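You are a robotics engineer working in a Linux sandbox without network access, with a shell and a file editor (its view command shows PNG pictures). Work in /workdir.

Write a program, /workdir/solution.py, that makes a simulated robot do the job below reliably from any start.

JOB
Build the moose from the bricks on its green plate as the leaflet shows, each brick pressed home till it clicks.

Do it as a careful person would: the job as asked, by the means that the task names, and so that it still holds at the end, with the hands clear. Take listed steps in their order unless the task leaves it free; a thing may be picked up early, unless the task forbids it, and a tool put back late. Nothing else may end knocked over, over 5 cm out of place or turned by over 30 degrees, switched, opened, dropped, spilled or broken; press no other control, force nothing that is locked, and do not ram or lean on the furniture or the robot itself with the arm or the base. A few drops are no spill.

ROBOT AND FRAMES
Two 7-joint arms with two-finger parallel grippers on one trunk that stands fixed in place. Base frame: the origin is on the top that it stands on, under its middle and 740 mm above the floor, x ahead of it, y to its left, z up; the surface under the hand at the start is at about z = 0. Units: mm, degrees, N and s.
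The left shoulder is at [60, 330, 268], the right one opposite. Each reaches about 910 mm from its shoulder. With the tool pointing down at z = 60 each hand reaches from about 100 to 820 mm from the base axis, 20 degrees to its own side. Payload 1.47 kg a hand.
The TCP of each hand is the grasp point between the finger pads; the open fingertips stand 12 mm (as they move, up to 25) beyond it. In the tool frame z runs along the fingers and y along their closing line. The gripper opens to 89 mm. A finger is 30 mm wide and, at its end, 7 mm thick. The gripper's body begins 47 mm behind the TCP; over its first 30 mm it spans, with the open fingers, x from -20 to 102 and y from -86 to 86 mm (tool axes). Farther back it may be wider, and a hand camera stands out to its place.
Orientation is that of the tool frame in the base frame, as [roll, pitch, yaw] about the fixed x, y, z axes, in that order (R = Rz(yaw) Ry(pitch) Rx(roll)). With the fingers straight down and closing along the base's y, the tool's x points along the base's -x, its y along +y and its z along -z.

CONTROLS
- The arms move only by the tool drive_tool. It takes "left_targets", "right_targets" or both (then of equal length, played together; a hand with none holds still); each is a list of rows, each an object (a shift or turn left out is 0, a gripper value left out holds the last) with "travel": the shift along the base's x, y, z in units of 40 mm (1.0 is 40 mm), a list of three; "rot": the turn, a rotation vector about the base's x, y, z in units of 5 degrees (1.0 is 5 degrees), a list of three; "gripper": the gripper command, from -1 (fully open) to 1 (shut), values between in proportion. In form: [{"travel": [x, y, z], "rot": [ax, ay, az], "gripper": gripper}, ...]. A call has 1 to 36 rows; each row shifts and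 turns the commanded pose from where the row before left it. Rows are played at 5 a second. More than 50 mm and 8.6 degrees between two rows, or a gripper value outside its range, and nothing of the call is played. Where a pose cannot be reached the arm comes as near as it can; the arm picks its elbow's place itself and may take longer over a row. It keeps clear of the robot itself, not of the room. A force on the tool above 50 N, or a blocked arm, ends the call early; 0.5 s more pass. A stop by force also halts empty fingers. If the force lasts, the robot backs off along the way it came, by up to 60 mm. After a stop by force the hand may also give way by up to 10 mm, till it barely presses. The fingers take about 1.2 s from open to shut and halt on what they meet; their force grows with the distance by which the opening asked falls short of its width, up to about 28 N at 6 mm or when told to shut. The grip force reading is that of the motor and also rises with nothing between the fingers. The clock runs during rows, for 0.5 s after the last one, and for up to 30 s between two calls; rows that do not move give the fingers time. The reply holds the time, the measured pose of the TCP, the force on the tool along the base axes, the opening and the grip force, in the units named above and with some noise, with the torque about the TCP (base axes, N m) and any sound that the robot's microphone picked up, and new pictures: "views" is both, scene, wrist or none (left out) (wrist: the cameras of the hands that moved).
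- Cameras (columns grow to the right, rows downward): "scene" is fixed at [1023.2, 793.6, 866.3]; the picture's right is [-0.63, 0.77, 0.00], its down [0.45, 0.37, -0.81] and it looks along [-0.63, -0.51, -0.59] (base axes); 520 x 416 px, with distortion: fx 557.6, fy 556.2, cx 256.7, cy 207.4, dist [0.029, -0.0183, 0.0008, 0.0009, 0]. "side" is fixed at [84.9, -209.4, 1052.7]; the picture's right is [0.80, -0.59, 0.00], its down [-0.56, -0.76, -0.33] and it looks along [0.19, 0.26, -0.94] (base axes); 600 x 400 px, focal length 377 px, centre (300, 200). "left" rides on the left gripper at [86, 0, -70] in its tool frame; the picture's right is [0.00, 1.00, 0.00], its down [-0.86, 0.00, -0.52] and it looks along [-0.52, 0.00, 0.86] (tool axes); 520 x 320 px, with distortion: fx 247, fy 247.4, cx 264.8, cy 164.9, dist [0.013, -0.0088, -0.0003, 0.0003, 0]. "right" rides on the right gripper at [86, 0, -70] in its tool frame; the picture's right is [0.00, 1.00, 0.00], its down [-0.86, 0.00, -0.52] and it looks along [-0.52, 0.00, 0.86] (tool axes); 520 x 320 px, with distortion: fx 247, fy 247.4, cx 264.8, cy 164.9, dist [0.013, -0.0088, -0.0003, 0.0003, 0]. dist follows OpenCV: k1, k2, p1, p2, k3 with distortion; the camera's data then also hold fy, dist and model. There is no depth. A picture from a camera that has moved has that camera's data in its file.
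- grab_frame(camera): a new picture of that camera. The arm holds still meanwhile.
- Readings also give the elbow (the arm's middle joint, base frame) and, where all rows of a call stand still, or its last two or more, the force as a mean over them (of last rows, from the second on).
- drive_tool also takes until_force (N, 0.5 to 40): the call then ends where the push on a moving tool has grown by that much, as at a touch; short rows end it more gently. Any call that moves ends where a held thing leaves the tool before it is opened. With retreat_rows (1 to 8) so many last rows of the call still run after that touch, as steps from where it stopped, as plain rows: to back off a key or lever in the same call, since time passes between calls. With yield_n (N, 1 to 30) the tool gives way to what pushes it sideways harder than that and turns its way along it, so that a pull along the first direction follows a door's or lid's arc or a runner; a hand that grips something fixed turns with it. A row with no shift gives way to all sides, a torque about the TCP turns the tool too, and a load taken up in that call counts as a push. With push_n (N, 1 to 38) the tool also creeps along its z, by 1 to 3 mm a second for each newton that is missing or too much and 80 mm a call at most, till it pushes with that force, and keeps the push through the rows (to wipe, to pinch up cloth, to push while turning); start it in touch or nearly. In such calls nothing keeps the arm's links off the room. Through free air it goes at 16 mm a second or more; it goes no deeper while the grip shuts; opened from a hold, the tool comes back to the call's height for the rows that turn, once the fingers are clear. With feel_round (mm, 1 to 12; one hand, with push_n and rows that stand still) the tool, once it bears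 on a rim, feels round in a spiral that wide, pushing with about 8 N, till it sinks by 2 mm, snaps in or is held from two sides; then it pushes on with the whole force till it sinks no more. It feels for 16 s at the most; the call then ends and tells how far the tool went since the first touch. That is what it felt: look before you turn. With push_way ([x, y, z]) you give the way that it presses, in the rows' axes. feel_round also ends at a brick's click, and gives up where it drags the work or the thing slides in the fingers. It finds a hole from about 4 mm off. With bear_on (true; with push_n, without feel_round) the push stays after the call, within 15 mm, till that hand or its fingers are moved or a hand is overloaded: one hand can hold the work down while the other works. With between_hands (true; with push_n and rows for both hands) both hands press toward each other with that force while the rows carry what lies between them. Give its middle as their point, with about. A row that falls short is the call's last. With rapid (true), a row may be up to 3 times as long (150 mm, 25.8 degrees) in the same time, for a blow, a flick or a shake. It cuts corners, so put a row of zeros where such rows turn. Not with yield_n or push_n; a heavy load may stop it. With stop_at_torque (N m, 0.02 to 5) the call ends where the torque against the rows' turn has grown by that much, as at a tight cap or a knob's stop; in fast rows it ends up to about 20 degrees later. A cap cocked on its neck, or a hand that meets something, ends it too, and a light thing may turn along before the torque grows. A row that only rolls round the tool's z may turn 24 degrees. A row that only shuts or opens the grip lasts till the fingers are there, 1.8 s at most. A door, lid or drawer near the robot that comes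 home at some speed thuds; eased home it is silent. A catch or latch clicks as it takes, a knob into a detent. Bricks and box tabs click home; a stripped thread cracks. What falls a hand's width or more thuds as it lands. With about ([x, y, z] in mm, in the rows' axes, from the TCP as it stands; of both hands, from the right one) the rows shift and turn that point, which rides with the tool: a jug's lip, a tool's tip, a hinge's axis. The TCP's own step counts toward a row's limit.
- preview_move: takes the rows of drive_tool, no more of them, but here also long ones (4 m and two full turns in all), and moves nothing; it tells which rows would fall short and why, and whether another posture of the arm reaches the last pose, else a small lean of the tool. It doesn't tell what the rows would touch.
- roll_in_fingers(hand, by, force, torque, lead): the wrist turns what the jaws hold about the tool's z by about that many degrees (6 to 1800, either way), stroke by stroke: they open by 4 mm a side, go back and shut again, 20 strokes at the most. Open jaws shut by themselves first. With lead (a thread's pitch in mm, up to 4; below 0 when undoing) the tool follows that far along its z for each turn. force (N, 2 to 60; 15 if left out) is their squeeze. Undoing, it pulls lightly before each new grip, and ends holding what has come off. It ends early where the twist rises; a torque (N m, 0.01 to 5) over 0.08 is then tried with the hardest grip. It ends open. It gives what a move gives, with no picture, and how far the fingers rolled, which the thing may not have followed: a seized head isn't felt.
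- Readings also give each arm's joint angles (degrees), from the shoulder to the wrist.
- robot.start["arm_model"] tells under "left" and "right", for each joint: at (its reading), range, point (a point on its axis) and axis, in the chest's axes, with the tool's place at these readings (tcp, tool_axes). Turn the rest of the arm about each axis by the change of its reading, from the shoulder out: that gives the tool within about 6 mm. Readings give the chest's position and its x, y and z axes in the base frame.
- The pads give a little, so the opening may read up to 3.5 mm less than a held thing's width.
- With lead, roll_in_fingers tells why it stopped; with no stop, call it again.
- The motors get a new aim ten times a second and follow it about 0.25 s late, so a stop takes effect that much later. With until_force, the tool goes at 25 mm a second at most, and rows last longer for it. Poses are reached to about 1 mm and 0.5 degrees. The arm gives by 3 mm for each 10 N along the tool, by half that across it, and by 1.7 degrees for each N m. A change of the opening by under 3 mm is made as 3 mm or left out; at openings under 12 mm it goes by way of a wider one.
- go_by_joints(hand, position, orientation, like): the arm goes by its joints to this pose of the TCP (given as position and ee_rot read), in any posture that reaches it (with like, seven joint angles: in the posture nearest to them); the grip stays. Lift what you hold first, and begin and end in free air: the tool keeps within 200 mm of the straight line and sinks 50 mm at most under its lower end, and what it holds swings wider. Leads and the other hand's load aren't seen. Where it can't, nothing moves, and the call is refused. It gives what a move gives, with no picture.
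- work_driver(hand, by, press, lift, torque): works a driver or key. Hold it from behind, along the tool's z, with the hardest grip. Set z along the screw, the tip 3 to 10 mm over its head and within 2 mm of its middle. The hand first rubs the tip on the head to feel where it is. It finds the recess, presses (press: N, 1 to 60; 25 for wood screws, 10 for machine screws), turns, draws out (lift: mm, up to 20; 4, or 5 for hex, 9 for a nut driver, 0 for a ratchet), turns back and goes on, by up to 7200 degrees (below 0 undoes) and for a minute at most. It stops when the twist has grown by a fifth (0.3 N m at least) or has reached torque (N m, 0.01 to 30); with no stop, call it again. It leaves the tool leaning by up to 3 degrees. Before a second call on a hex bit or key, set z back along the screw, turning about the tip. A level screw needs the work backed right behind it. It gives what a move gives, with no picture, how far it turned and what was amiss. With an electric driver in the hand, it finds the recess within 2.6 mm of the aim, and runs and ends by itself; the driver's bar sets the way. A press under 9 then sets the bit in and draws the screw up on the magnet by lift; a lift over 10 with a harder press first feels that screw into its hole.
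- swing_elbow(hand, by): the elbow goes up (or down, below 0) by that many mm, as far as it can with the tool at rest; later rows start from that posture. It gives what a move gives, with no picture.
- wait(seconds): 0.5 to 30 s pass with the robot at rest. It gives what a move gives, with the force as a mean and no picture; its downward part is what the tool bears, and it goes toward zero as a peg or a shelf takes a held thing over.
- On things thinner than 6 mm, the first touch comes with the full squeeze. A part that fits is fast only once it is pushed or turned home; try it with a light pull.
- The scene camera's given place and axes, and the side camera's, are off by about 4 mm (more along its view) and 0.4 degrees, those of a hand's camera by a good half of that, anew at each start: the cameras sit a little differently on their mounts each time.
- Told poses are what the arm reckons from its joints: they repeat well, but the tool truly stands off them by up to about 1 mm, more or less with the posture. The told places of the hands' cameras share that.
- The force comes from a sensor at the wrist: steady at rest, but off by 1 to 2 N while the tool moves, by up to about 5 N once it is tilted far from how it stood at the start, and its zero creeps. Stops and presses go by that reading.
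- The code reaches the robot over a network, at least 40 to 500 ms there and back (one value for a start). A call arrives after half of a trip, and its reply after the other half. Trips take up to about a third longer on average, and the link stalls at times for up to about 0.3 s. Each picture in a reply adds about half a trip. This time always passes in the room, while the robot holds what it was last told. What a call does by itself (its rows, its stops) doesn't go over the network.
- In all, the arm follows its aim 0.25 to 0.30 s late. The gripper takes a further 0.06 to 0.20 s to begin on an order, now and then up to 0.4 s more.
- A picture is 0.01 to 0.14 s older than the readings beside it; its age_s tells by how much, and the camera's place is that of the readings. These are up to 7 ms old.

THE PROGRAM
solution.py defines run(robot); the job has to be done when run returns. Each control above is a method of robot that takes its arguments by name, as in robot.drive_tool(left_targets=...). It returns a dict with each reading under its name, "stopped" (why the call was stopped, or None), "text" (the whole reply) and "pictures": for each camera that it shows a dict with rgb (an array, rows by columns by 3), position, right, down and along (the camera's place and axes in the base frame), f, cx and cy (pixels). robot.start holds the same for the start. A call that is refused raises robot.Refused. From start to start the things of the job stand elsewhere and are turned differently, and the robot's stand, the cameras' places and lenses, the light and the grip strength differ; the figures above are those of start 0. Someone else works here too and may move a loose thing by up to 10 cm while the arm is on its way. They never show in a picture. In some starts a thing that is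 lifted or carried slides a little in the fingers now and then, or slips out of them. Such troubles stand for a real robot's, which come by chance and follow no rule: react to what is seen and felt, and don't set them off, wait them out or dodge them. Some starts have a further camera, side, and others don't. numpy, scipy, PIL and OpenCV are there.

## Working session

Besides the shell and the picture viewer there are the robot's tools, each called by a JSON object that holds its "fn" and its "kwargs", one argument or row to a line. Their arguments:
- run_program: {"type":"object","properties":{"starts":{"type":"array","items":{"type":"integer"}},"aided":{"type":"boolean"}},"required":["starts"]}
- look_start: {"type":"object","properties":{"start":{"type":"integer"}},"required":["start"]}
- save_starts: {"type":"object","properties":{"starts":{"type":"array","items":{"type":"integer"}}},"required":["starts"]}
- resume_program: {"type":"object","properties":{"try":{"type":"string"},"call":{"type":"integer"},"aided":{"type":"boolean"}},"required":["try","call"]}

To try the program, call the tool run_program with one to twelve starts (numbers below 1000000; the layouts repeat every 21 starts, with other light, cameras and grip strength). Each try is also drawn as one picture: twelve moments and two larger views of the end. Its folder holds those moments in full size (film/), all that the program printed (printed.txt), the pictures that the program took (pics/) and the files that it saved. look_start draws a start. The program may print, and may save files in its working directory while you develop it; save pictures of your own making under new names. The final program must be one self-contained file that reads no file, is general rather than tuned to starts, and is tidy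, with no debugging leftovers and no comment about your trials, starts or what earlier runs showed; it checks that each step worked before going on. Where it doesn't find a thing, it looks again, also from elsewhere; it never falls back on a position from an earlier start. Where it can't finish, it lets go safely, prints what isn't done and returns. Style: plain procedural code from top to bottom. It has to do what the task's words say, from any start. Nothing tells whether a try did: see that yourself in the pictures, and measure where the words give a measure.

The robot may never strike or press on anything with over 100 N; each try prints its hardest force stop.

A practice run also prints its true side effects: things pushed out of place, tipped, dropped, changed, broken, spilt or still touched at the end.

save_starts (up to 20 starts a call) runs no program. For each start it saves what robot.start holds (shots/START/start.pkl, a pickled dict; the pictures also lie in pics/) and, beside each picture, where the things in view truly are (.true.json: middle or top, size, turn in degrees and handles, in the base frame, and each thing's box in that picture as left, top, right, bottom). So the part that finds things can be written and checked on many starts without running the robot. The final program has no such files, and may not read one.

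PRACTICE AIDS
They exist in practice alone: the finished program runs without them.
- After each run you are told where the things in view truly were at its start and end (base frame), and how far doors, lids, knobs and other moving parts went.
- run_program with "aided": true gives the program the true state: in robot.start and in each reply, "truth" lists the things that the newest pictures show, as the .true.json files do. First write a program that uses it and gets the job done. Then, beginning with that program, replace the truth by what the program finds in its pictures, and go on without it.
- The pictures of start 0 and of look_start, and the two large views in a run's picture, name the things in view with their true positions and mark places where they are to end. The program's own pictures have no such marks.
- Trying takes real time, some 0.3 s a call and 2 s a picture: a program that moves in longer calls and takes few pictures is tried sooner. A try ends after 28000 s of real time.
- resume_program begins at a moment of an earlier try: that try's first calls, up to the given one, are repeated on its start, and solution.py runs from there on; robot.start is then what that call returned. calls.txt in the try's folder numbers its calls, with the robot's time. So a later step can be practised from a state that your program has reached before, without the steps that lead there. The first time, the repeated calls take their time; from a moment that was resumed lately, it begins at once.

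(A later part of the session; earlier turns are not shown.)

```bash
cd /workdir; ls; ls w; cat w/vis.py
```

```text
pics
runs
shots
solution.py
start0
w
a.png
acc.pkl
all.py
base.py
cal.pkl
cam.py
col.pkl
det0.pkl
det1.pkl
det10.pkl
det11.pkl
det12.pkl
det13.pkl
det14.pkl
det15.pkl
det16.pkl
det17.pkl
det18.pkl
det19.pkl
det2.pkl
det20.pkl
det3.pkl
det4.pkl
det5.pkl
det6.pkl
det7.pkl
det8.pkl
det9.pkl
dev.py
geo.py
leaf.py
leaf0.png
leaf1.png
leaf2.png
lst.py
m0.png
m1.png
mont.py
o0.txt
o1.txt
pan.pkl
sc0.png
sc1.png
sc2.png
t1.py
t10.py
t11.py
t12.py
t13.py
t14.py
t2.py
t3.py
t4.py
t5.py
t6.py
t7.py
t8.py
t9.py
t_noise.py
tag0.pkl
tag1.pkl
tag10.pkl
tag11.pkl
tag12.pkl
tag13.pkl
tag14.pkl
tag15.pkl
tag16.pkl
tag17.pkl
tag18.pkl
tag19.pkl
tag2.pkl
tag20.pkl
tag3.pkl
tag4.pkl
tag5.pkl
tag6.pkl
tag7.pkl
tag8.pkl
tag9.pkl
vis.py
import cv2
import numpy as np
from scipy import fft
from scipy.optimize import linear_sum_assignment
from scipy.spatial.transform import Rotation

# Sizes of the bricks and of the mat, in mm.
PITCH, HIGH, THIN, PLAY = 16.0, 19.2, 6.4, 0.1
STUD_HIGH, STUD_R, HOLE_R, LIP, WALL = 4.2, 4.75, 3.0, 3.5, 2.0
MAT = 9.0

# The leaflet in its order: colour, shape, middle in stud columns and rows of the plate, height above the plate, turn.
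LEAFLET = [
    ('grey', '2x2', 1.5, 1.5, 0, 0), ('grey', '2x2', 5.5, 1.5, 0, 0), ('white', '2x2', 8.5, 4.5, 0, 0),
    ('brown', '2x2', 1.5, 1.5, HIGH, 0), ('brown', '2x2', 5.5, 1.5, HIGH, 0), ('white', '2x2', 8.5, 4.5, HIGH, 0),
    ('brown', '2x6', 3.5, 1.5, 2 * HIGH, 0), ('yellow', '2x2', 8.5, 4.5, 2 * HIGH, 0),
    ('brown', '2x3', 2, 1.5, 3 * HIGH, 0), ('brown', '2x4', 5.5, 1.5, 3 * HIGH, 0),
    ('brown', 'slope', 3.5, 1.5, 4 * HIGH, 180), ('brown', '2x4', 6.5, 1.5, 4 * HIGH, 0),
    ('brown', '2x2', 5.5, 1.5, 5 * HIGH, 0), ('black', 'long slope', 8, 1.5, 5 * HIGH, 0),
    ('beige', 'flat', 5.5, 1.5, 6 * HIGH, 90),
    ('beige', 'slope', 5.5, -0.5, 6 * HIGH + THIN, 90), ('beige', 'slope', 5.5, 3.5, 6 * HIGH + THIN, -90),
    ('beige', 'round', 6, -1, 7 * HIGH + THIN, 0), ('beige', 'round', 6, 4, 7 * HIGH + THIN, 0),
]
COLOURS = {'grey': (148, 150, 138), 'white': (248, 253, 223), 'brown': (110, 68, 18), 'yellow': (236, 170, 22),
           'beige': (228, 205, 132), 'black': (40, 31, 16), 'mat': (120, 170, 150), 'wood': (238, 205, 130)}

X, Y, Z = np.eye(3)
SIDE = {'left': 1, 'right': -1}
AREA, CELL = ((-80, -760), (620, 760)), 4
OUTER, INNER, LIMB = 0, 1, 2

MOUNT = {hand: np.eye(4) for hand in SIDE}


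# ---------------------------------------------------------------- geometry

def turn(vector):
    return Rotation.from_rotvec(vector, degrees=True).as_matrix()


def turn_of(matrix):
    return Rotation.from_matrix(matrix).as_rotvec(degrees=True)


def pose(place=(0, 0, 0), rotation=np.eye(3)):
    frame = np.eye(4)
    frame[:3, :3], frame[:3, 3] = rotation, place
    return frame


def inverse(frame):
    return pose(-frame[:3, 3] @ frame[:3, :3], frame[:3, :3].T)


def apply(frame, points):
    return points @ frame[:3, :3].T + frame[:3, 3]


def nudged(frame, step):
    return pose(frame[:3, 3] + step[:3], turn(step[3:]) @ frame[:3, :3])


def difference(frame, other):
    return np.r_[frame[:3, 3] - other[:3, 3], turn_of(frame[:3, :3] @ other[:3, :3].T)]


def unit(vectors):
    return vectors / (np.linalg.norm(vectors, axis=-1, keepdims=True) + 1e-9)


def angle_between(first, second):
    return np.degrees(np.arccos(np.clip(unit(first) @ unit(second), -1, 1)))


def grid_points(low, high, step, z):
    xs, ys = np.meshgrid(np.arange(low[0], high[0], step), np.arange(low[1], high[1], step), indexing='ij')
    return np.dstack([xs, ys, np.full(xs.shape, z)]).astype(float)


def box(frame, low, high):
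    low, high = np.array(low, float), np.array(high, float)
    return frame @ pose((low + high) / 2), (high - low) / 2


def rod(start, end, radius):
    axis = unit(end - start)
    across = unit(np.cross(axis, X if abs(axis[0]) < 0.9 else Y))
    frame = pose(start, np.c_[across, np.cross(axis, across), axis])
    return box(frame, (-radius, -radius, 0), (radius, radius, np.linalg.norm(end - start)))


def first_hit(eye, rays, boxes):
    """Where each ray first enters a box, in lengths of that ray."""
    nearest = np.full(len(rays), np.inf)
    for frame, half in boxes:
        origin = (eye - frame[:3, 3]) @ frame[:3, :3]
        slope = 1 / (frame[:3, :3].T @ rays.T + 1e-12)
        middle, spread = -origin[:, None] * slope, half[:, None] * np.abs(slope)
        enter, leave = (middle - spread).max(0), (middle + spread).min(0)
        nearest = np.where((enter < leave) & (enter > 0), np.minimum(nearest, enter), nearest)
    return nearest


# ---------------------------------------------------------------- shapes
# An edge point is a row: place, direction, the normals of its two faces, its kind, its weight,
# the response that chance would give it, and whether it belongs to the body.

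def line_edge(start, end, first, second, traits):
    count = max(1, round(np.linalg.norm(end - start) / 2.5))
    return [np.r_[start + (end - start) * (k + 0.5) / count, unit(end - start), first, second, traits] for k in range(count)]


def ring_edge(middle, radius, face, outward, traits):
    spokes = turn(np.outer(np.linspace(0, 360, round(2.5 * radius), endpoint=False), Z)) @ X
    return [np.r_[middle + radius * spoke, np.cross(Z, spoke), face, outward * spoke, traits] for spoke in spokes]


def barrel_edges(middle, radius, height):
    edges = []
    for angle in range(0, 360, 15):
        foot = middle + radius * turn(Z * angle) @ X
        edges += line_edge(foot, foot + Z * height, turn(Z * (angle - 7.5)) @ X, turn(Z * (angle + 7.5)) @ X, (LIMB, 1, 0, 1))
    return edges


def make_shape(long, wide, height, sloped=False):
    """A piece with its origin in the middle of its underside; a slope falls toward x."""
    a, b = long * PITCH / 2 - PLAY, wide * PITCH / 2 - PLAY
    body, faint = (OUTER, 1, 0.03, 1), (OUTER, 0.7, 0.3, 1)
    edges = []
    if long == 1:
        edges += ring_edge(Z * height, a, Z, 1, body) + ring_edge(Z * 0, a, -Z, 1, body) + ring_edge(Z * 0, STUD_R, -Z, 0, body)
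        edges += barrel_edges(Z * 0, a, height) + barrel_edges(Z * height, STUD_R, STUD_HIGH)
    else:
        far_end = [(a, LIP), (PITCH - a, height)] if sloped else [(a, height)]
        profile = np.array([(x, 0, z) for x, z in [(-a, 0), (a, 0), *far_end, (-a, height)]])
        following = np.roll(profile, -1, 0)
        normals = unit(np.cross(Y, profile - following)) * -1
        for k, corner in enumerate(profile):
            edges += line_edge(corner - b * Y, corner + b * Y, normals[k - 1], normals[k], faint if sloped and k in (2, 3) else body)
            for side in (-Y, Y):
                edges += line_edge(corner + b * side, following[k] + b * side, normals[k], side, body)
    for i in range(1 if sloped else long):
        for j in range(wide):
            foot = np.array([(i - (long - 1) / 2) * PITCH, (j - (wide - 1) / 2) * PITCH, height])
            edges += ring_edge(foot + Z * STUD_HIGH, STUD_R, Z, 1, (OUTER, 0.3, 0.2, 0))
            edges += ring_edge(foot + Z * STUD_HIGH, HOLE_R, Z, 0, (OUTER, 0.7, 0.25, 0))
            edges += ring_edge(foot, STUD_R, Z, 1, (INNER, 0.5, 0.3, 0))
    return {'edges': np.array(edges), 'half': np.array([a, b, height / 2]), 'height': height, 'sloped': sloped, 'long': long,
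            'radius': a if long == 1 else np.hypot(a, b), 'repeat': 360 if sloped else 0 if long == 1 else 90 if long == wide else 180}


SHAPES = {'2x2': make_shape(2, 2, HIGH), '2x3': make_shape(3, 2, HIGH), '2x4': make_shape(4, 2, HIGH), '2x6': make_shape(6, 2, HIGH),
          'flat': make_shape(6, 2, THIN), 'slope': make_shape(2, 2, HIGH, True), 'long slope': make_shape(3, 2, HIGH, True),
          'round': make_shape(1, 1, HIGH), 'plate': make_shape(10, 6, THIN)}


def corners(shape):
    a, b, h = shape['half']
    return np.array([(x, y, z) for x in (-a, a) for y in (-b, b) for z in (0, 2 * h)])


def middle_of(shape, frame):
    return apply(frame, Z * shape['height'] / 2)


def footprint(shape, frame, points):
    """How far points lie outside a piece, seen from above."""
    hull = cv2.convexHull(apply(frame, corners(shape))[:, :2].astype(np.float32))[:, 0]
    sides = unit(np.roll(hull, -1, 0) - hull) @ [[0, -1], [1, 0]]
    return ((points[..., None, :2] - hull) * sides).sum(-1).max(-1)


def resting(shape, rotation, place, ground):
    points = corners(shape) @ rotation.T
    return pose(np.r_[place[:2] - points[:, :2].mean(0), ground - points[:, 2].min()], rotation)


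def finger_reach(width):
    return np.interp(width, [0, 16, 32, 40, 50, 70, 89], [24.3, 25.3, 24.7, 24.0, 22.8, 18.6, 12.1])


def hand_boxes(tool, width):
    """The gripper as boxes: first the two fingers, then their links, the body and the camera."""
    tip, inner = finger_reach(width), width / 2
    sides = [tool, tool @ pose(rotation=turn(Z * 180))]
    boxes = [box(side, (-15, inner, tip - 30), (15, inner + 8, tip)) for side in sides]
    boxes += [box(side, (-15, inner, tip - 60), (15, inner + 16, tip - 25)) for side in sides]
    boxes += [box(side, (-18, inner, tip - 100), (18, inner + 42, tip - 55)) for side in sides]
    return boxes + [box(tool, (-24, -52, -80), (24, 52, -47)), box(tool, (-40, -52, -230), (40, 52, -80)),
                    box(tool, (-58, -18, -115), (-30, 18, -72)), box(tool, (35, -22, -125), (108, 22, -58))]


STAND = [box(pose(), (10, side * 330 - 50, 0), (110, side * 330 + 50, 330)) for side in (1, -1)] + [
    box(pose(), (-46, -46, 0), (46, 46, 45)), box(pose(), (-115, -28, 40), (70, 28, 97)), rod(Z * 90, np.array([-150, 0, 620.0]), 20)]


# ---------------------------------------------------------------- pictures

def make_view(picture, hand, tool, width, blockers):
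    """A hand camera's picture without distortion, with its edges and with what hides the room in it."""
    f, cx, cy = picture['f'], picture['cx'], picture['cy']
    size = picture['rgb'].shape[1::-1]
    lens = np.array([[f, 0, cx], [0, picture.get('fy', f), cy], [0, 0, 1]])
    maps = cv2.initUndistortRectifyMap(lens, np.array(picture.get('dist', np.zeros(5)), float), None,
                                       np.array([[f, 0, cx], [0, f, cy], [0, 0, 1]]), size, cv2.CV_32FC1)
    rgb = cv2.remap(picture['rgb'].astype(np.float32), *maps, cv2.INTER_CUBIC, borderMode=cv2.BORDER_REPLICATE).clip(0, 255)
    smooth, level = cv2.GaussianBlur(rgb, (0, 0), 0.6), cv2.GaussianBlur(rgb, (0, 0), 2.5) + 14
    gx, gy = (cv2.Scharr(smooth, -1, *way) / 32 / level for way in ((1, 0), (0, 1)))
    tensor = np.dstack([(gx * gx).mean(2), (gx * gy).mean(2), (gy * gy).mean(2)])
    dimness = (level ** -2).mean(2)
    grain = np.percentile((tensor[..., 0] + tensor[..., 2]) / dimness, 20)
    tensor /= (0.022 ** 2 + 4 * grain * dimness)[..., None]
    field = np.dstack([tensor[..., 0] - tensor[..., 2], 2 * tensor[..., 1]]) / (tensor[..., :1] + tensor[..., 2:] + 1)
    axes = Rotation.from_matrix(np.c_[picture['right'], picture['down'], picture['along']]).as_matrix()
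    rows, columns = np.mgrid[1:size[1]:2, 1:size[0]:2]
    rays = np.c_[(columns.ravel() - cx) / f, (rows.ravel() - cy) / f, np.ones(rows.size)] @ axes.T
    depth = first_hit(np.array(picture['position'], float), rays, hand_boxes(tool, width)[:6] + blockers).reshape(rows.shape)
    depth = cv2.resize(cv2.erode(depth.clip(0, 1e4).astype(np.float32), np.ones((5, 5))), size, interpolation=cv2.INTER_NEAREST)
    return {'hand': hand, 'tool': tool, 'told': pose(picture['position'], axes), 'f': f, 'centre': np.array([cx, cy]),
            'rgb': rgb, 'tensor': tensor, 'field': field, 'depth': depth}


def camera(view):
    return view['told'] @ MOUNT[view['hand']]


def project(view, points):
    """Pixels and depths of points, and whether the camera sees them."""
    frame = camera(view)
    local = (points - frame[:3, 3]) @ frame[:3, :3]
    depth = np.maximum(local[..., 2], 1e-3)
    pixels = view['centre'] + view['f'] * local[..., :2] / depth[..., None]
    rows, columns = view['depth'].shape
    inside = (np.abs(pixels - [columns / 2, rows / 2]) < [columns / 2 - 4, rows / 2 - 4]).all(-1)
    at = np.where(inside[..., None], pixels, 0).astype(int)
    return pixels, depth, inside & (depth < view['depth'][at[..., 1], at[..., 0]])


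def sample(image, pixels):
    grid = np.clip(pixels, -1e4, 1e4).astype(np.float32).reshape(len(pixels), -1, 2)
    return cv2.remap(image, grid, None, cv2.INTER_LINEAR, borderMode=cv2.BORDER_REPLICATE).reshape(pixels.shape[:-1] + image.shape[2:])


def best_views(views, place, most=5, radius=18):
    """The views that show a place nearest, most fully and in the best light."""
    ring = place + radius * np.array([[0, 0, 0], X, Y, -X, -Y])
    rated = []
    for k, view in enumerate(views):
        pixels, _, seen = project(view, ring)
        if seen.mean() > 0.5:
            light = min(sample(view['rgb'], pixels).mean() + 5, 50)
            rated.append((-seen.mean() ** 2 * light ** 0.5 / np.linalg.norm(camera(view)[:3, 3] - place), k))
    return [views[k] for _, k in sorted(rated)[:most]]


# ---------------------------------------------------------------- fitting shapes to pictures

def facing(edges, eye):
    """Which edge points show from an eye, and which of them lie on the outline."""
    sight = eye[..., None, :] - edges[:, :3]
    first, second = (sight * edges[:, 6:9]).sum(-1) > 0, (sight * edges[:, 9:12]).sum(-1) > 0
    return np.choose(edges[:, 12].astype(int), [first | second, first & second, first ^ second]), first ^ second


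def outline(view, edges, frame, boxes=()):
    """The edge points that a view shows: places, pixels, normals, pixels per mm, weights and chance responses."""
    eye = camera(view)[:3, 3]
    shows, rim = facing(edges, apply(inverse(frame), eye))
    edges, rim = edges[shows], rim[shows]
    points = apply(frame, edges[:, :3])
    pixels, depth, seen = project(view, points)
    seen &= first_hit(eye, points - eye, boxes) > 0.999
    scale = view['f'] / depth
    along = (project(view, points + 0.5 * edges[:, 3:6] @ frame[:3, :3].T)[0] - pixels) * 2 / scale[:, None]
    weights = edges[:, 13] * np.linalg.norm(along, axis=1).clip(0, 1.2)
    chance = edges[:, 14] + 0.3 * rim * edges[:, 15]
    return [values[seen] for values in (points, pixels, unit(along) @ [[0, 1], [-1, 0]], scale, weights, chance)]


def edge_strength(tensor, normals):
    nx, ny = normals[..., 0], normals[..., 1]
    return np.maximum(tensor[..., 0] * nx * nx + 2 * tensor[..., 1] * nx * ny + tensor[..., 2] * ny * ny, 0)


def evidence(views, edges, frame, boxes=()):
    """By how much the views' edges agree with a pose beyond chance: as a sum for each view, and as a mean."""
    total, weight = 0, 1e-6
    for view in views:
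        _, pixels, normals, _, weights, chance = outline(view, edges, frame, boxes)
        if len(pixels):
            tensor = sample(view['tensor'], pixels)
            energy = tensor[:, 0] + tensor[:, 2]
            total += ((2 * edge_strength(tensor, normals) - energy) / (energy + 1) - chance) @ weights
< truncated lines 383-396 >
...across - energy, 0) / (energy + 2.5)
    size = np.sqrt(across)
    before, here, after = size[:, :-2], size[:, 1:-1], size[:, 2:]
    offset = steps[1:-1] + np.clip(0.5 * (after - before) / np.maximum(2 * here - before - after, 1e-6), -0.5, 0.5)
    merit = ((here >= before) & (here > after)) * quality[:, 1:-1] * np.exp(-0.5 * (offset / window[:, None]) ** 2)
    best = np.arange(len(points)), merit.argmax(1)
    push = np.c_[normals, -((pixels - view['centre']) * normals).sum(1) / view['f']] @ camera(view)[:3, :3].T * scale[:, None]
    return np.c_[push, np.cross(points, push)], offset[best], weights * merit[best] ** 2 / (merit.sum(1) + 1e-6)


def about(frame):
    """Turns a small motion about a frame's origin (mm, degrees) into a twist about the base's origin."""
    twist = np.eye(6)
    twist[:3, 3:] = np.cross(np.eye(3), frame[:3, 3])
    twist[:, 3:] *= np.pi / 180
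    return twist


def refine(views, edges, start, freedom, reaches=(2.5, 2, 1.5, 1, 1, 0.7), boxes=lambda frame: (), axes=np.eye(3)):
    """Draw a pose onto the views' edges; freedom tells how far it may shift along and turn about the axes."""
    both = np.kron(np.eye(2), axes)
    frame, stiffness = start, both @ np.diag(1 / np.array(freedom, float) ** 2) @ both.T
    for reach in reaches:
        slopes, offsets, weights = map(np.concatenate, zip(*[edge_equations(view, edges, frame, reach, boxes(frame)) for view in views]))
        slopes = slopes @ about(frame)
        weighted = slopes.T * weights / 2
        frame = nudged(frame, np.linalg.solve(weighted @ slopes + stiffness, weighted @ offsets - stiffness @ difference(frame, start)))
    return frame


def search(views, shape, frames, shift, step=1.5):
    """The best of these poses of a shape when each may slide level by up to shift, with its score."""
    edges, frames = shape['edges'], np.array(frames)
    middle = middle_of(shape, frames[0]) + Z * 0.3 * shape['height']
    size = fft.next_fast_len(int(2 * (shape['radius'] + shift + 14) / step))
    low = middle[:2] - size * step / 2
    points = edges[:, :3] @ frames[:, :3, :3].transpose(0, 2, 1) + frames[:, None, :3, 3]
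    tangents = edges[:, 3:6] @ frames[:, :3, :3].transpose(0, 2, 1)
    spectrum, norm = 0, 1e-6
    for view in views:
        eye = camera(view)[:3, 3]
        pixels, depth, seen = project(view, grid_points(low, low + (size - 0.5) * step, step, middle[2]))
        scale = view['f'] / max(depth[size // 2, size // 2], 60)
        field = sample(cv2.GaussianBlur(view['field'], (0, 0), 0.6 * step * scale), pixels) * seen[..., None]
        along = (project(view, points + tangents * 0.5)[0] - project(view, points)[0]) @ [1, 1j] * 2 / scale
        weights = edges[:, 13] * np.abs(along).clip(0, 1.2) * facing(edges, ((eye - frames[:, :3, 3])[:, None] @ frames[:, :3, :3])[:, 0])[0]
        cast = eye + (points - eye) * ((middle[2] - eye[2]) / (points[..., 2:] - eye[2]))
        cells = np.rint((cast[..., :2] - low) / step).astype(int) % size
        templates = np.zeros((len(frames), size, size), np.complex64)
        np.add.at(templates, (np.arange(len(frames))[:, None], cells[..., 0], cells[..., 1]),
                  (-weights * np.exp(2j * np.angle(along))).astype(np.complex64))
        spectrum = spectrum + fft.fft2(templates, overwrite_x=True).conj() * fft.fft2(field[..., 0] + 1j * field[..., 1])
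        norm = norm + weights.sum(1)
    slides = np.arange(-int(shift / step), int(shift / step) + 1)
    scores = fft.ifft2(spectrum, overwrite_x=True).real[:, slides[:, None], slides] / np.sqrt(norm)[:, None, None]
    k, i, j = np.unravel_index(scores.argmax(), scores.shape)
    return scores[k, i, j], pose((slides[i] * step, slides[j] * step, 0)) @ frames[k]


def calibrate(views, frame):
    """Fit the mounts of both hand cameras and the plate's pose to views of the plate."""
    edges = SHAPES['plate']['edges']
    mounts = np.concatenate([difference(MOUNT[hand], pose()) for hand in SIDE])
    stiffness = np.r_[[1e-3] * 6, np.tile([1 / 5, 1 / 5, 1 / 16, 12, 12, 12], 2)]
    for reach in (7, 7, 5, 4, 3, 3, 2, 2, 1.5, 1, 1, 0.7):
        normal, pull = np.diag(stiffness), -stiffness * np.r_[np.zeros(6), mounts]
        for view in views:
            slopes, offsets, weights = edge_equations(view, edges[edges[:, 15] > 0] if reach > 2.5 else edges, frame, reach)
            eye, first = camera(view), 6 if view['hand'] == 'left' else 12
            full = np.zeros((len(slopes), 18))
            full[:, :6] = slopes @ about(frame)
            full[:, first:first + 6] = -slopes @ about(eye) @ np.kron(np.eye(2), eye[:3, :3])
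            weighted = full.T * weights * 20 / (weights.sum() + 20)
            normal, pull = normal + weighted @ full, pull + weighted @ offsets
        step = np.linalg.solve(normal, pull)
        frame, mounts = nudged(frame, step[:6]), mounts + step[6:]
        MOUNT.update(left=nudged(pose(), mounts[:6]), right=nudged(pose(), mounts[6:]))
    return frame


# ---------------------------------------------------------------- finding things

def chart(views, measure, z):
    """Each view's measure on the cells of the work area, and how well the view sees each cell."""
    points = grid_points(*AREA, CELL, z)
    values, weights = [], []
    for view in views:
        pixels, _, seen = project(view, points)
        values.append(sample(measure(view), pixels))
        weights.append((seen * (250 / np.linalg.norm(points - camera(view)[:3, 3], axis=-1)) ** 3).astype(np.float32))
    return np.array(values), np.array(weights)


def mosaic(views):
    colours, weights = chart(views, lambda view: cv2.GaussianBlur(view['rgb'], (0, 0), 1.2), MAT)
    weights = weights * (colours.mean(-1) + 5)
    return cv2.split((colours * weights[..., None]).sum(0) / (weights.sum(0)[..., None] + 0.1))


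def cornerness(view):
    tensor = view['tensor'] / (view['tensor'][..., :1] + view['tensor'][..., 2:] + 10)
    xx, xy, yy = cv2.split(cv2.GaussianBlur(tensor, (0, 0), 5))
    return xx + yy - np.hypot(xx - yy, 2 * xy)


def clutter(views):
    """How much the views agree that something with corners lies on each cell."""
    values, weights = chart(views, cornerness, 20)
    mean = np.exp((np.log(values + 0.02) * weights).sum(0) / (weights.sum(0) + 1e-6)) * (weights.sum(0) > 0.1)
    return cv2.GaussianBlur(mean, (0, 0), 1.5)


def peak(values):
    return np.r_[AREA[0] + CELL * np.array(np.unravel_index(values.argmax(), values.shape)), 0.0]


def find_mat(views):
    red, green, _ = mosaic(views)
    mask = cv2.morphologyEx((green > 1.08 * red).astype(np.uint8), cv2.MORPH_OPEN, np.ones((3, 3)))
    count, labels, stats, _ = cv2.connectedComponentsWithStats(mask)
    if count < 2:
        return None
    mask = labels == 1 + stats[1:, cv2.CC_STAT_AREA].argmax()
    mask &= (mask.sum(1) > 0.45 * mask.sum(1).max())[:, None] & (mask.sum(0) > 0.45 * mask.sum(0).max())
    middle, sides, angle = cv2.minAreaRect(np.argwhere(mask).astype(np.float32) * CELL)
    return pose(np.r_[np.add(middle, AREA[0]), 0], turn(Z * angle)), np.array(sides) / 2 - 1


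def off_mat(mat, points):
    """How far points lie outside the mat (below 0: inside)."""
    frame, half = mat
    return (np.abs(apply(inverse(frame), points)[..., :2]) - half).max(-1)


def find_plate(views):
    red, green, blue = mosaic(views)
    place = peak(cv2.blur((green - np.maximum(red, blue)).clip(0, None), (24, 24)))
    shape = SHAPES['plate']
    return search(best_views(views, place, 4, 60), shape, [resting(shape, turn(Z * yaw), place, MAT - 2) for yaw in range(0, 180, 3)], 50, 2.5)[1]


def stances(shape, place, mat):
    """The poses in which a piece may rest around a place, in groups of one tilt and height."""
    frame, half = mat
    radius, gap, local = shape['radius'], off_mat(mat, place), apply(inverse(frame), place)
    bases = [(np.eye(3), shape['repeat'])] + [(turn(Y * 90), 360)] * (shape['long'] == 1)
    groups = []
    for base, repeat in bases:
        spins = turn(np.outer(np.linspace(0, repeat, max(1, round(repeat * max(radius, 18) / 260)), endpoint=False), Z)) @ base
        for ground in [0.0] * int(gap > -10) + [MAT] * int(gap < radius):
            groups.append([resting(shape, spin, place, ground) for spin in spins])
        for axis in (0, 1):
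            if max(gap, abs(abs(local[axis]) - half[axis])) < radius + 10:
                hinge = np.cross(Z, frame[:3, axis] * np.sign(local[axis]))
                groups += [[resting(shape, turn(hinge * tilt) @ spin, place, 0) for spin in spins] for tilt in (11, 23)]
    return groups


def tint(views, shape, frame, mat):
    """A piece's colour in the light that the ground around it shows, as logarithms."""
    a, b, h = shape['half']
    if shape['sloped']:
        spots = [(x, y, np.interp(x, [PITCH - a, a], [HIGH, LIP])) for x in (20 - a, a - 6) for y in (-9, 0, 9)]
    elif shape['long'] == 1:
        spots = [(x, y, 2 * h) for x in (-4.4, 4.4) for y in (-4.4, 4.4)]
    else:
        spots = [(x, y, 2 * h) for x in np.arange(PITCH - a, a - 8, PITCH) for y in (-12, 0, 12)] + [(4 - a, 0, 2 * h), (a - 4, 0, 2 * h)]
    spots = apply(frame, np.array(spots))
    around = grid_points(frame[:2, 3] - a - 30, frame[:2, 3] + a + 30, 5, 0).reshape(-1, 3)
    gap, side = footprint(shape, frame, around), off_mat(mat, around)
    near = (gap > 6) & (gap < 18) & (np.abs(side) > 8)
    around, on_mat = around[near], side[near] < 0
    around[:, 2] = MAT * on_mat
    ground = np.log(np.where(on_mat[:, None], COLOURS['mat'], COLOURS['wood']))
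    values, weights = [], []
    for view in views:
        eye = camera(view)[:3, 3]
        pixels, _, seen = project(view, spots)
        beside, _, free = project(view, around)
        free &= first_hit(eye, around - eye, [box(frame, (-a - 2, -b - 2, 0), (a + 2, b + 2, 2 * h + 6))]) > 1
        if seen.sum() > 2 and free.sum() > 5:
            light = np.log(sample(view['rgb'], beside[free]) + 4) - ground[free]
            values.append(np.median(np.log(sample(view['rgb'], pixels[seen]) + 4), 0) - np.median(light, 0))
            weights.append(np.exp(2 * min(np.percentile(light.mean(1), 20), -0.3)))
    if not values:
        return None
    return np.percentile(values, 40, axis=0, weights=weights, method='inverted_cdf')


def colour_gap(shade, colour):
    if shade is None:
        return 0.5
    gap = shade - np.log(COLOURS[colour])
    return np.hypot(1.5 * gap[:2].mean(), 0.6 * (gap[0] - gap[2]))


def guesses(views, place, mat, names):
    """Shapes and poses that might explain what lies at a place."""
    views = best_views(views, place * [1, 1, 0] + Z * 18)
    if not views:
        return []
    rough = [(*search(views[:4], SHAPES[name], group, SHAPES[name]['half'][0] + 6), name)
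             for name in names for group in stances(SHAPES[name], place, mat)]
    rough.sort(key=lambda item: -item[0])
    found = []
    for k, (score, start, name) in enumerate(rough):
        if score < 0.45 * rough[0][0] * (name != 'round') or sum(other[2] == name for other in rough[:k]) >= 3:
            continue
        shape = SHAPES[name]
        level = abs(off_mat(mat, start[:3, 3])) > shape['radius'] + 5
        for start in [start] + [start @ pose(Z * HIGH, turn(Y * 180))] * int(name == 'round' and start[2, 2] < 0.5):
            frame = refine(views, shape['edges'], start, [5, 5, 1, 0.3, 0.3, 10] if level else [5, 5, 3, 6, 6, 10], (2.5, 2, 1.5, 1, 1))
            score, mean = evidence(views, shape['edges'], frame)
            if mean > 0.06 and clear_of_stand(apply(frame, corners(shape) * 0.7)).all():
                found.append({'shape': name, 'pose': frame, 'score': score, 'mean': mean})
    return found


def clear_of_stand(points):
    """Whether points lie ahead of the table's rear edge and beside the feet of the arms and the trunk."""
    x, y = points[..., 0], np.abs(points[..., 1])
    return (x > -50) & (np.hypot(x - 60, y - 330) > 62) & (np.hypot(x, y) > 50) & ((x > 60) | (np.abs(y - 330) > 45))


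def settle(pool, known):
    """The best guesses that don't overlap, each with the other shapes that it might have."""
    things = []
    for guess in sorted(pool, key=lambda item: -item['score']):
        if any(overlap(guess, other) for other in known):
            continue
        rivals = [thing for thing in things if overlap(guess, thing)]
        if not rivals:
            things.append(dict(guess, options={guess['shape']: guess}))
        elif len(rivals) == 1:
            rivals[0]['options'].setdefault(guess['shape'], guess)
    return things


def overlap(first, second):
    if np.linalg.norm(first['pose'][:2, 3] - second['pose'][:2, 3]) > SHAPES[first['shape']]['radius'] + SHAPES[second['shape']]['radius'] + 20:
        return False

    def inside(one, other):
        spots = np.array([(x, y, 1) for x in np.linspace(-0.85, 0.85, 7) for y in (-0.8, 0, 0.8)]) * SHAPES[one['shape']]['half']
        return (footprint(SHAPES[other['shape']], other['pose'], apply(one['pose'], spots)) < -2).any()
    return inside(first, second) or inside(second, first)


def find_things(views, mat, known, names, region, tries):
    """Things in a region of the chart that aren't among the known ones, the clearest first."""
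    cells = grid_points(*AREA, CELL, 0)
    busy = clutter(views) * region
    pool, things = [], []
    for _ in range(tries):
        for thing in known + [thing for thing in things if thing['mean'] > 0.2]:
            busy[footprint(SHAPES[thing['shape']], thing['pose'], cells) < 15] = 0
        if busy.max() < 0.08:
            break
        place = peak(busy)
        busy[np.linalg.norm(cells - place, axis=-1) < 22] = 0
        pool += guesses(views, place, mat, names)
        things = settle(pool, known)
    for thing in things:
        shape = SHAPES[thing['shape']]
        thing['tint'] = tint(best_views(views, middle_of(shape, thing['pose']), 7), shape, thing['pose'], mat)
    return things


def likeness(thing, colour, name):
    """How well a thing passes for a piece of the leaflet; below 0 it doesn't."""
    if name not in thing['options']:
        return -1
    option = thing['options'][name]
    return 2 * option['score'] / thing['score'] - 1.9 + 1.8 * min(option['mean'] / 0.25, 1) - min(colour_gap(thing['tint'], colour), 1.2)


def match_up(things, wanted):
    """For each wanted piece the thing that is taken for it, or None."""
    merit = np.array([[likeness(thing, *piece[:2]) for thing in things] + [0.0] * len(wanted) for piece in wanted])
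    return [things[k] if k < len(things) else None for k in linear_sum_assignment(-merit)[1]]


def work_region(mat):
    cells = grid_points(*AREA, CELL, 0)
    far_edge = apply(mat[0], np.array([(x, y, 0) for x in (-1, 1) for y in (-1, 1)]) * np.r_[mat[1], 0])[:, 0].max()
    region = (cells[..., 0] < far_edge - 15) & (np.abs(cells[..., 1] - mat[0][1, 3]) < 520)
    return region & (cv2.erode(clear_of_stand(cells).astype(np.uint8), np.ones((7, 7))) > 0)
```

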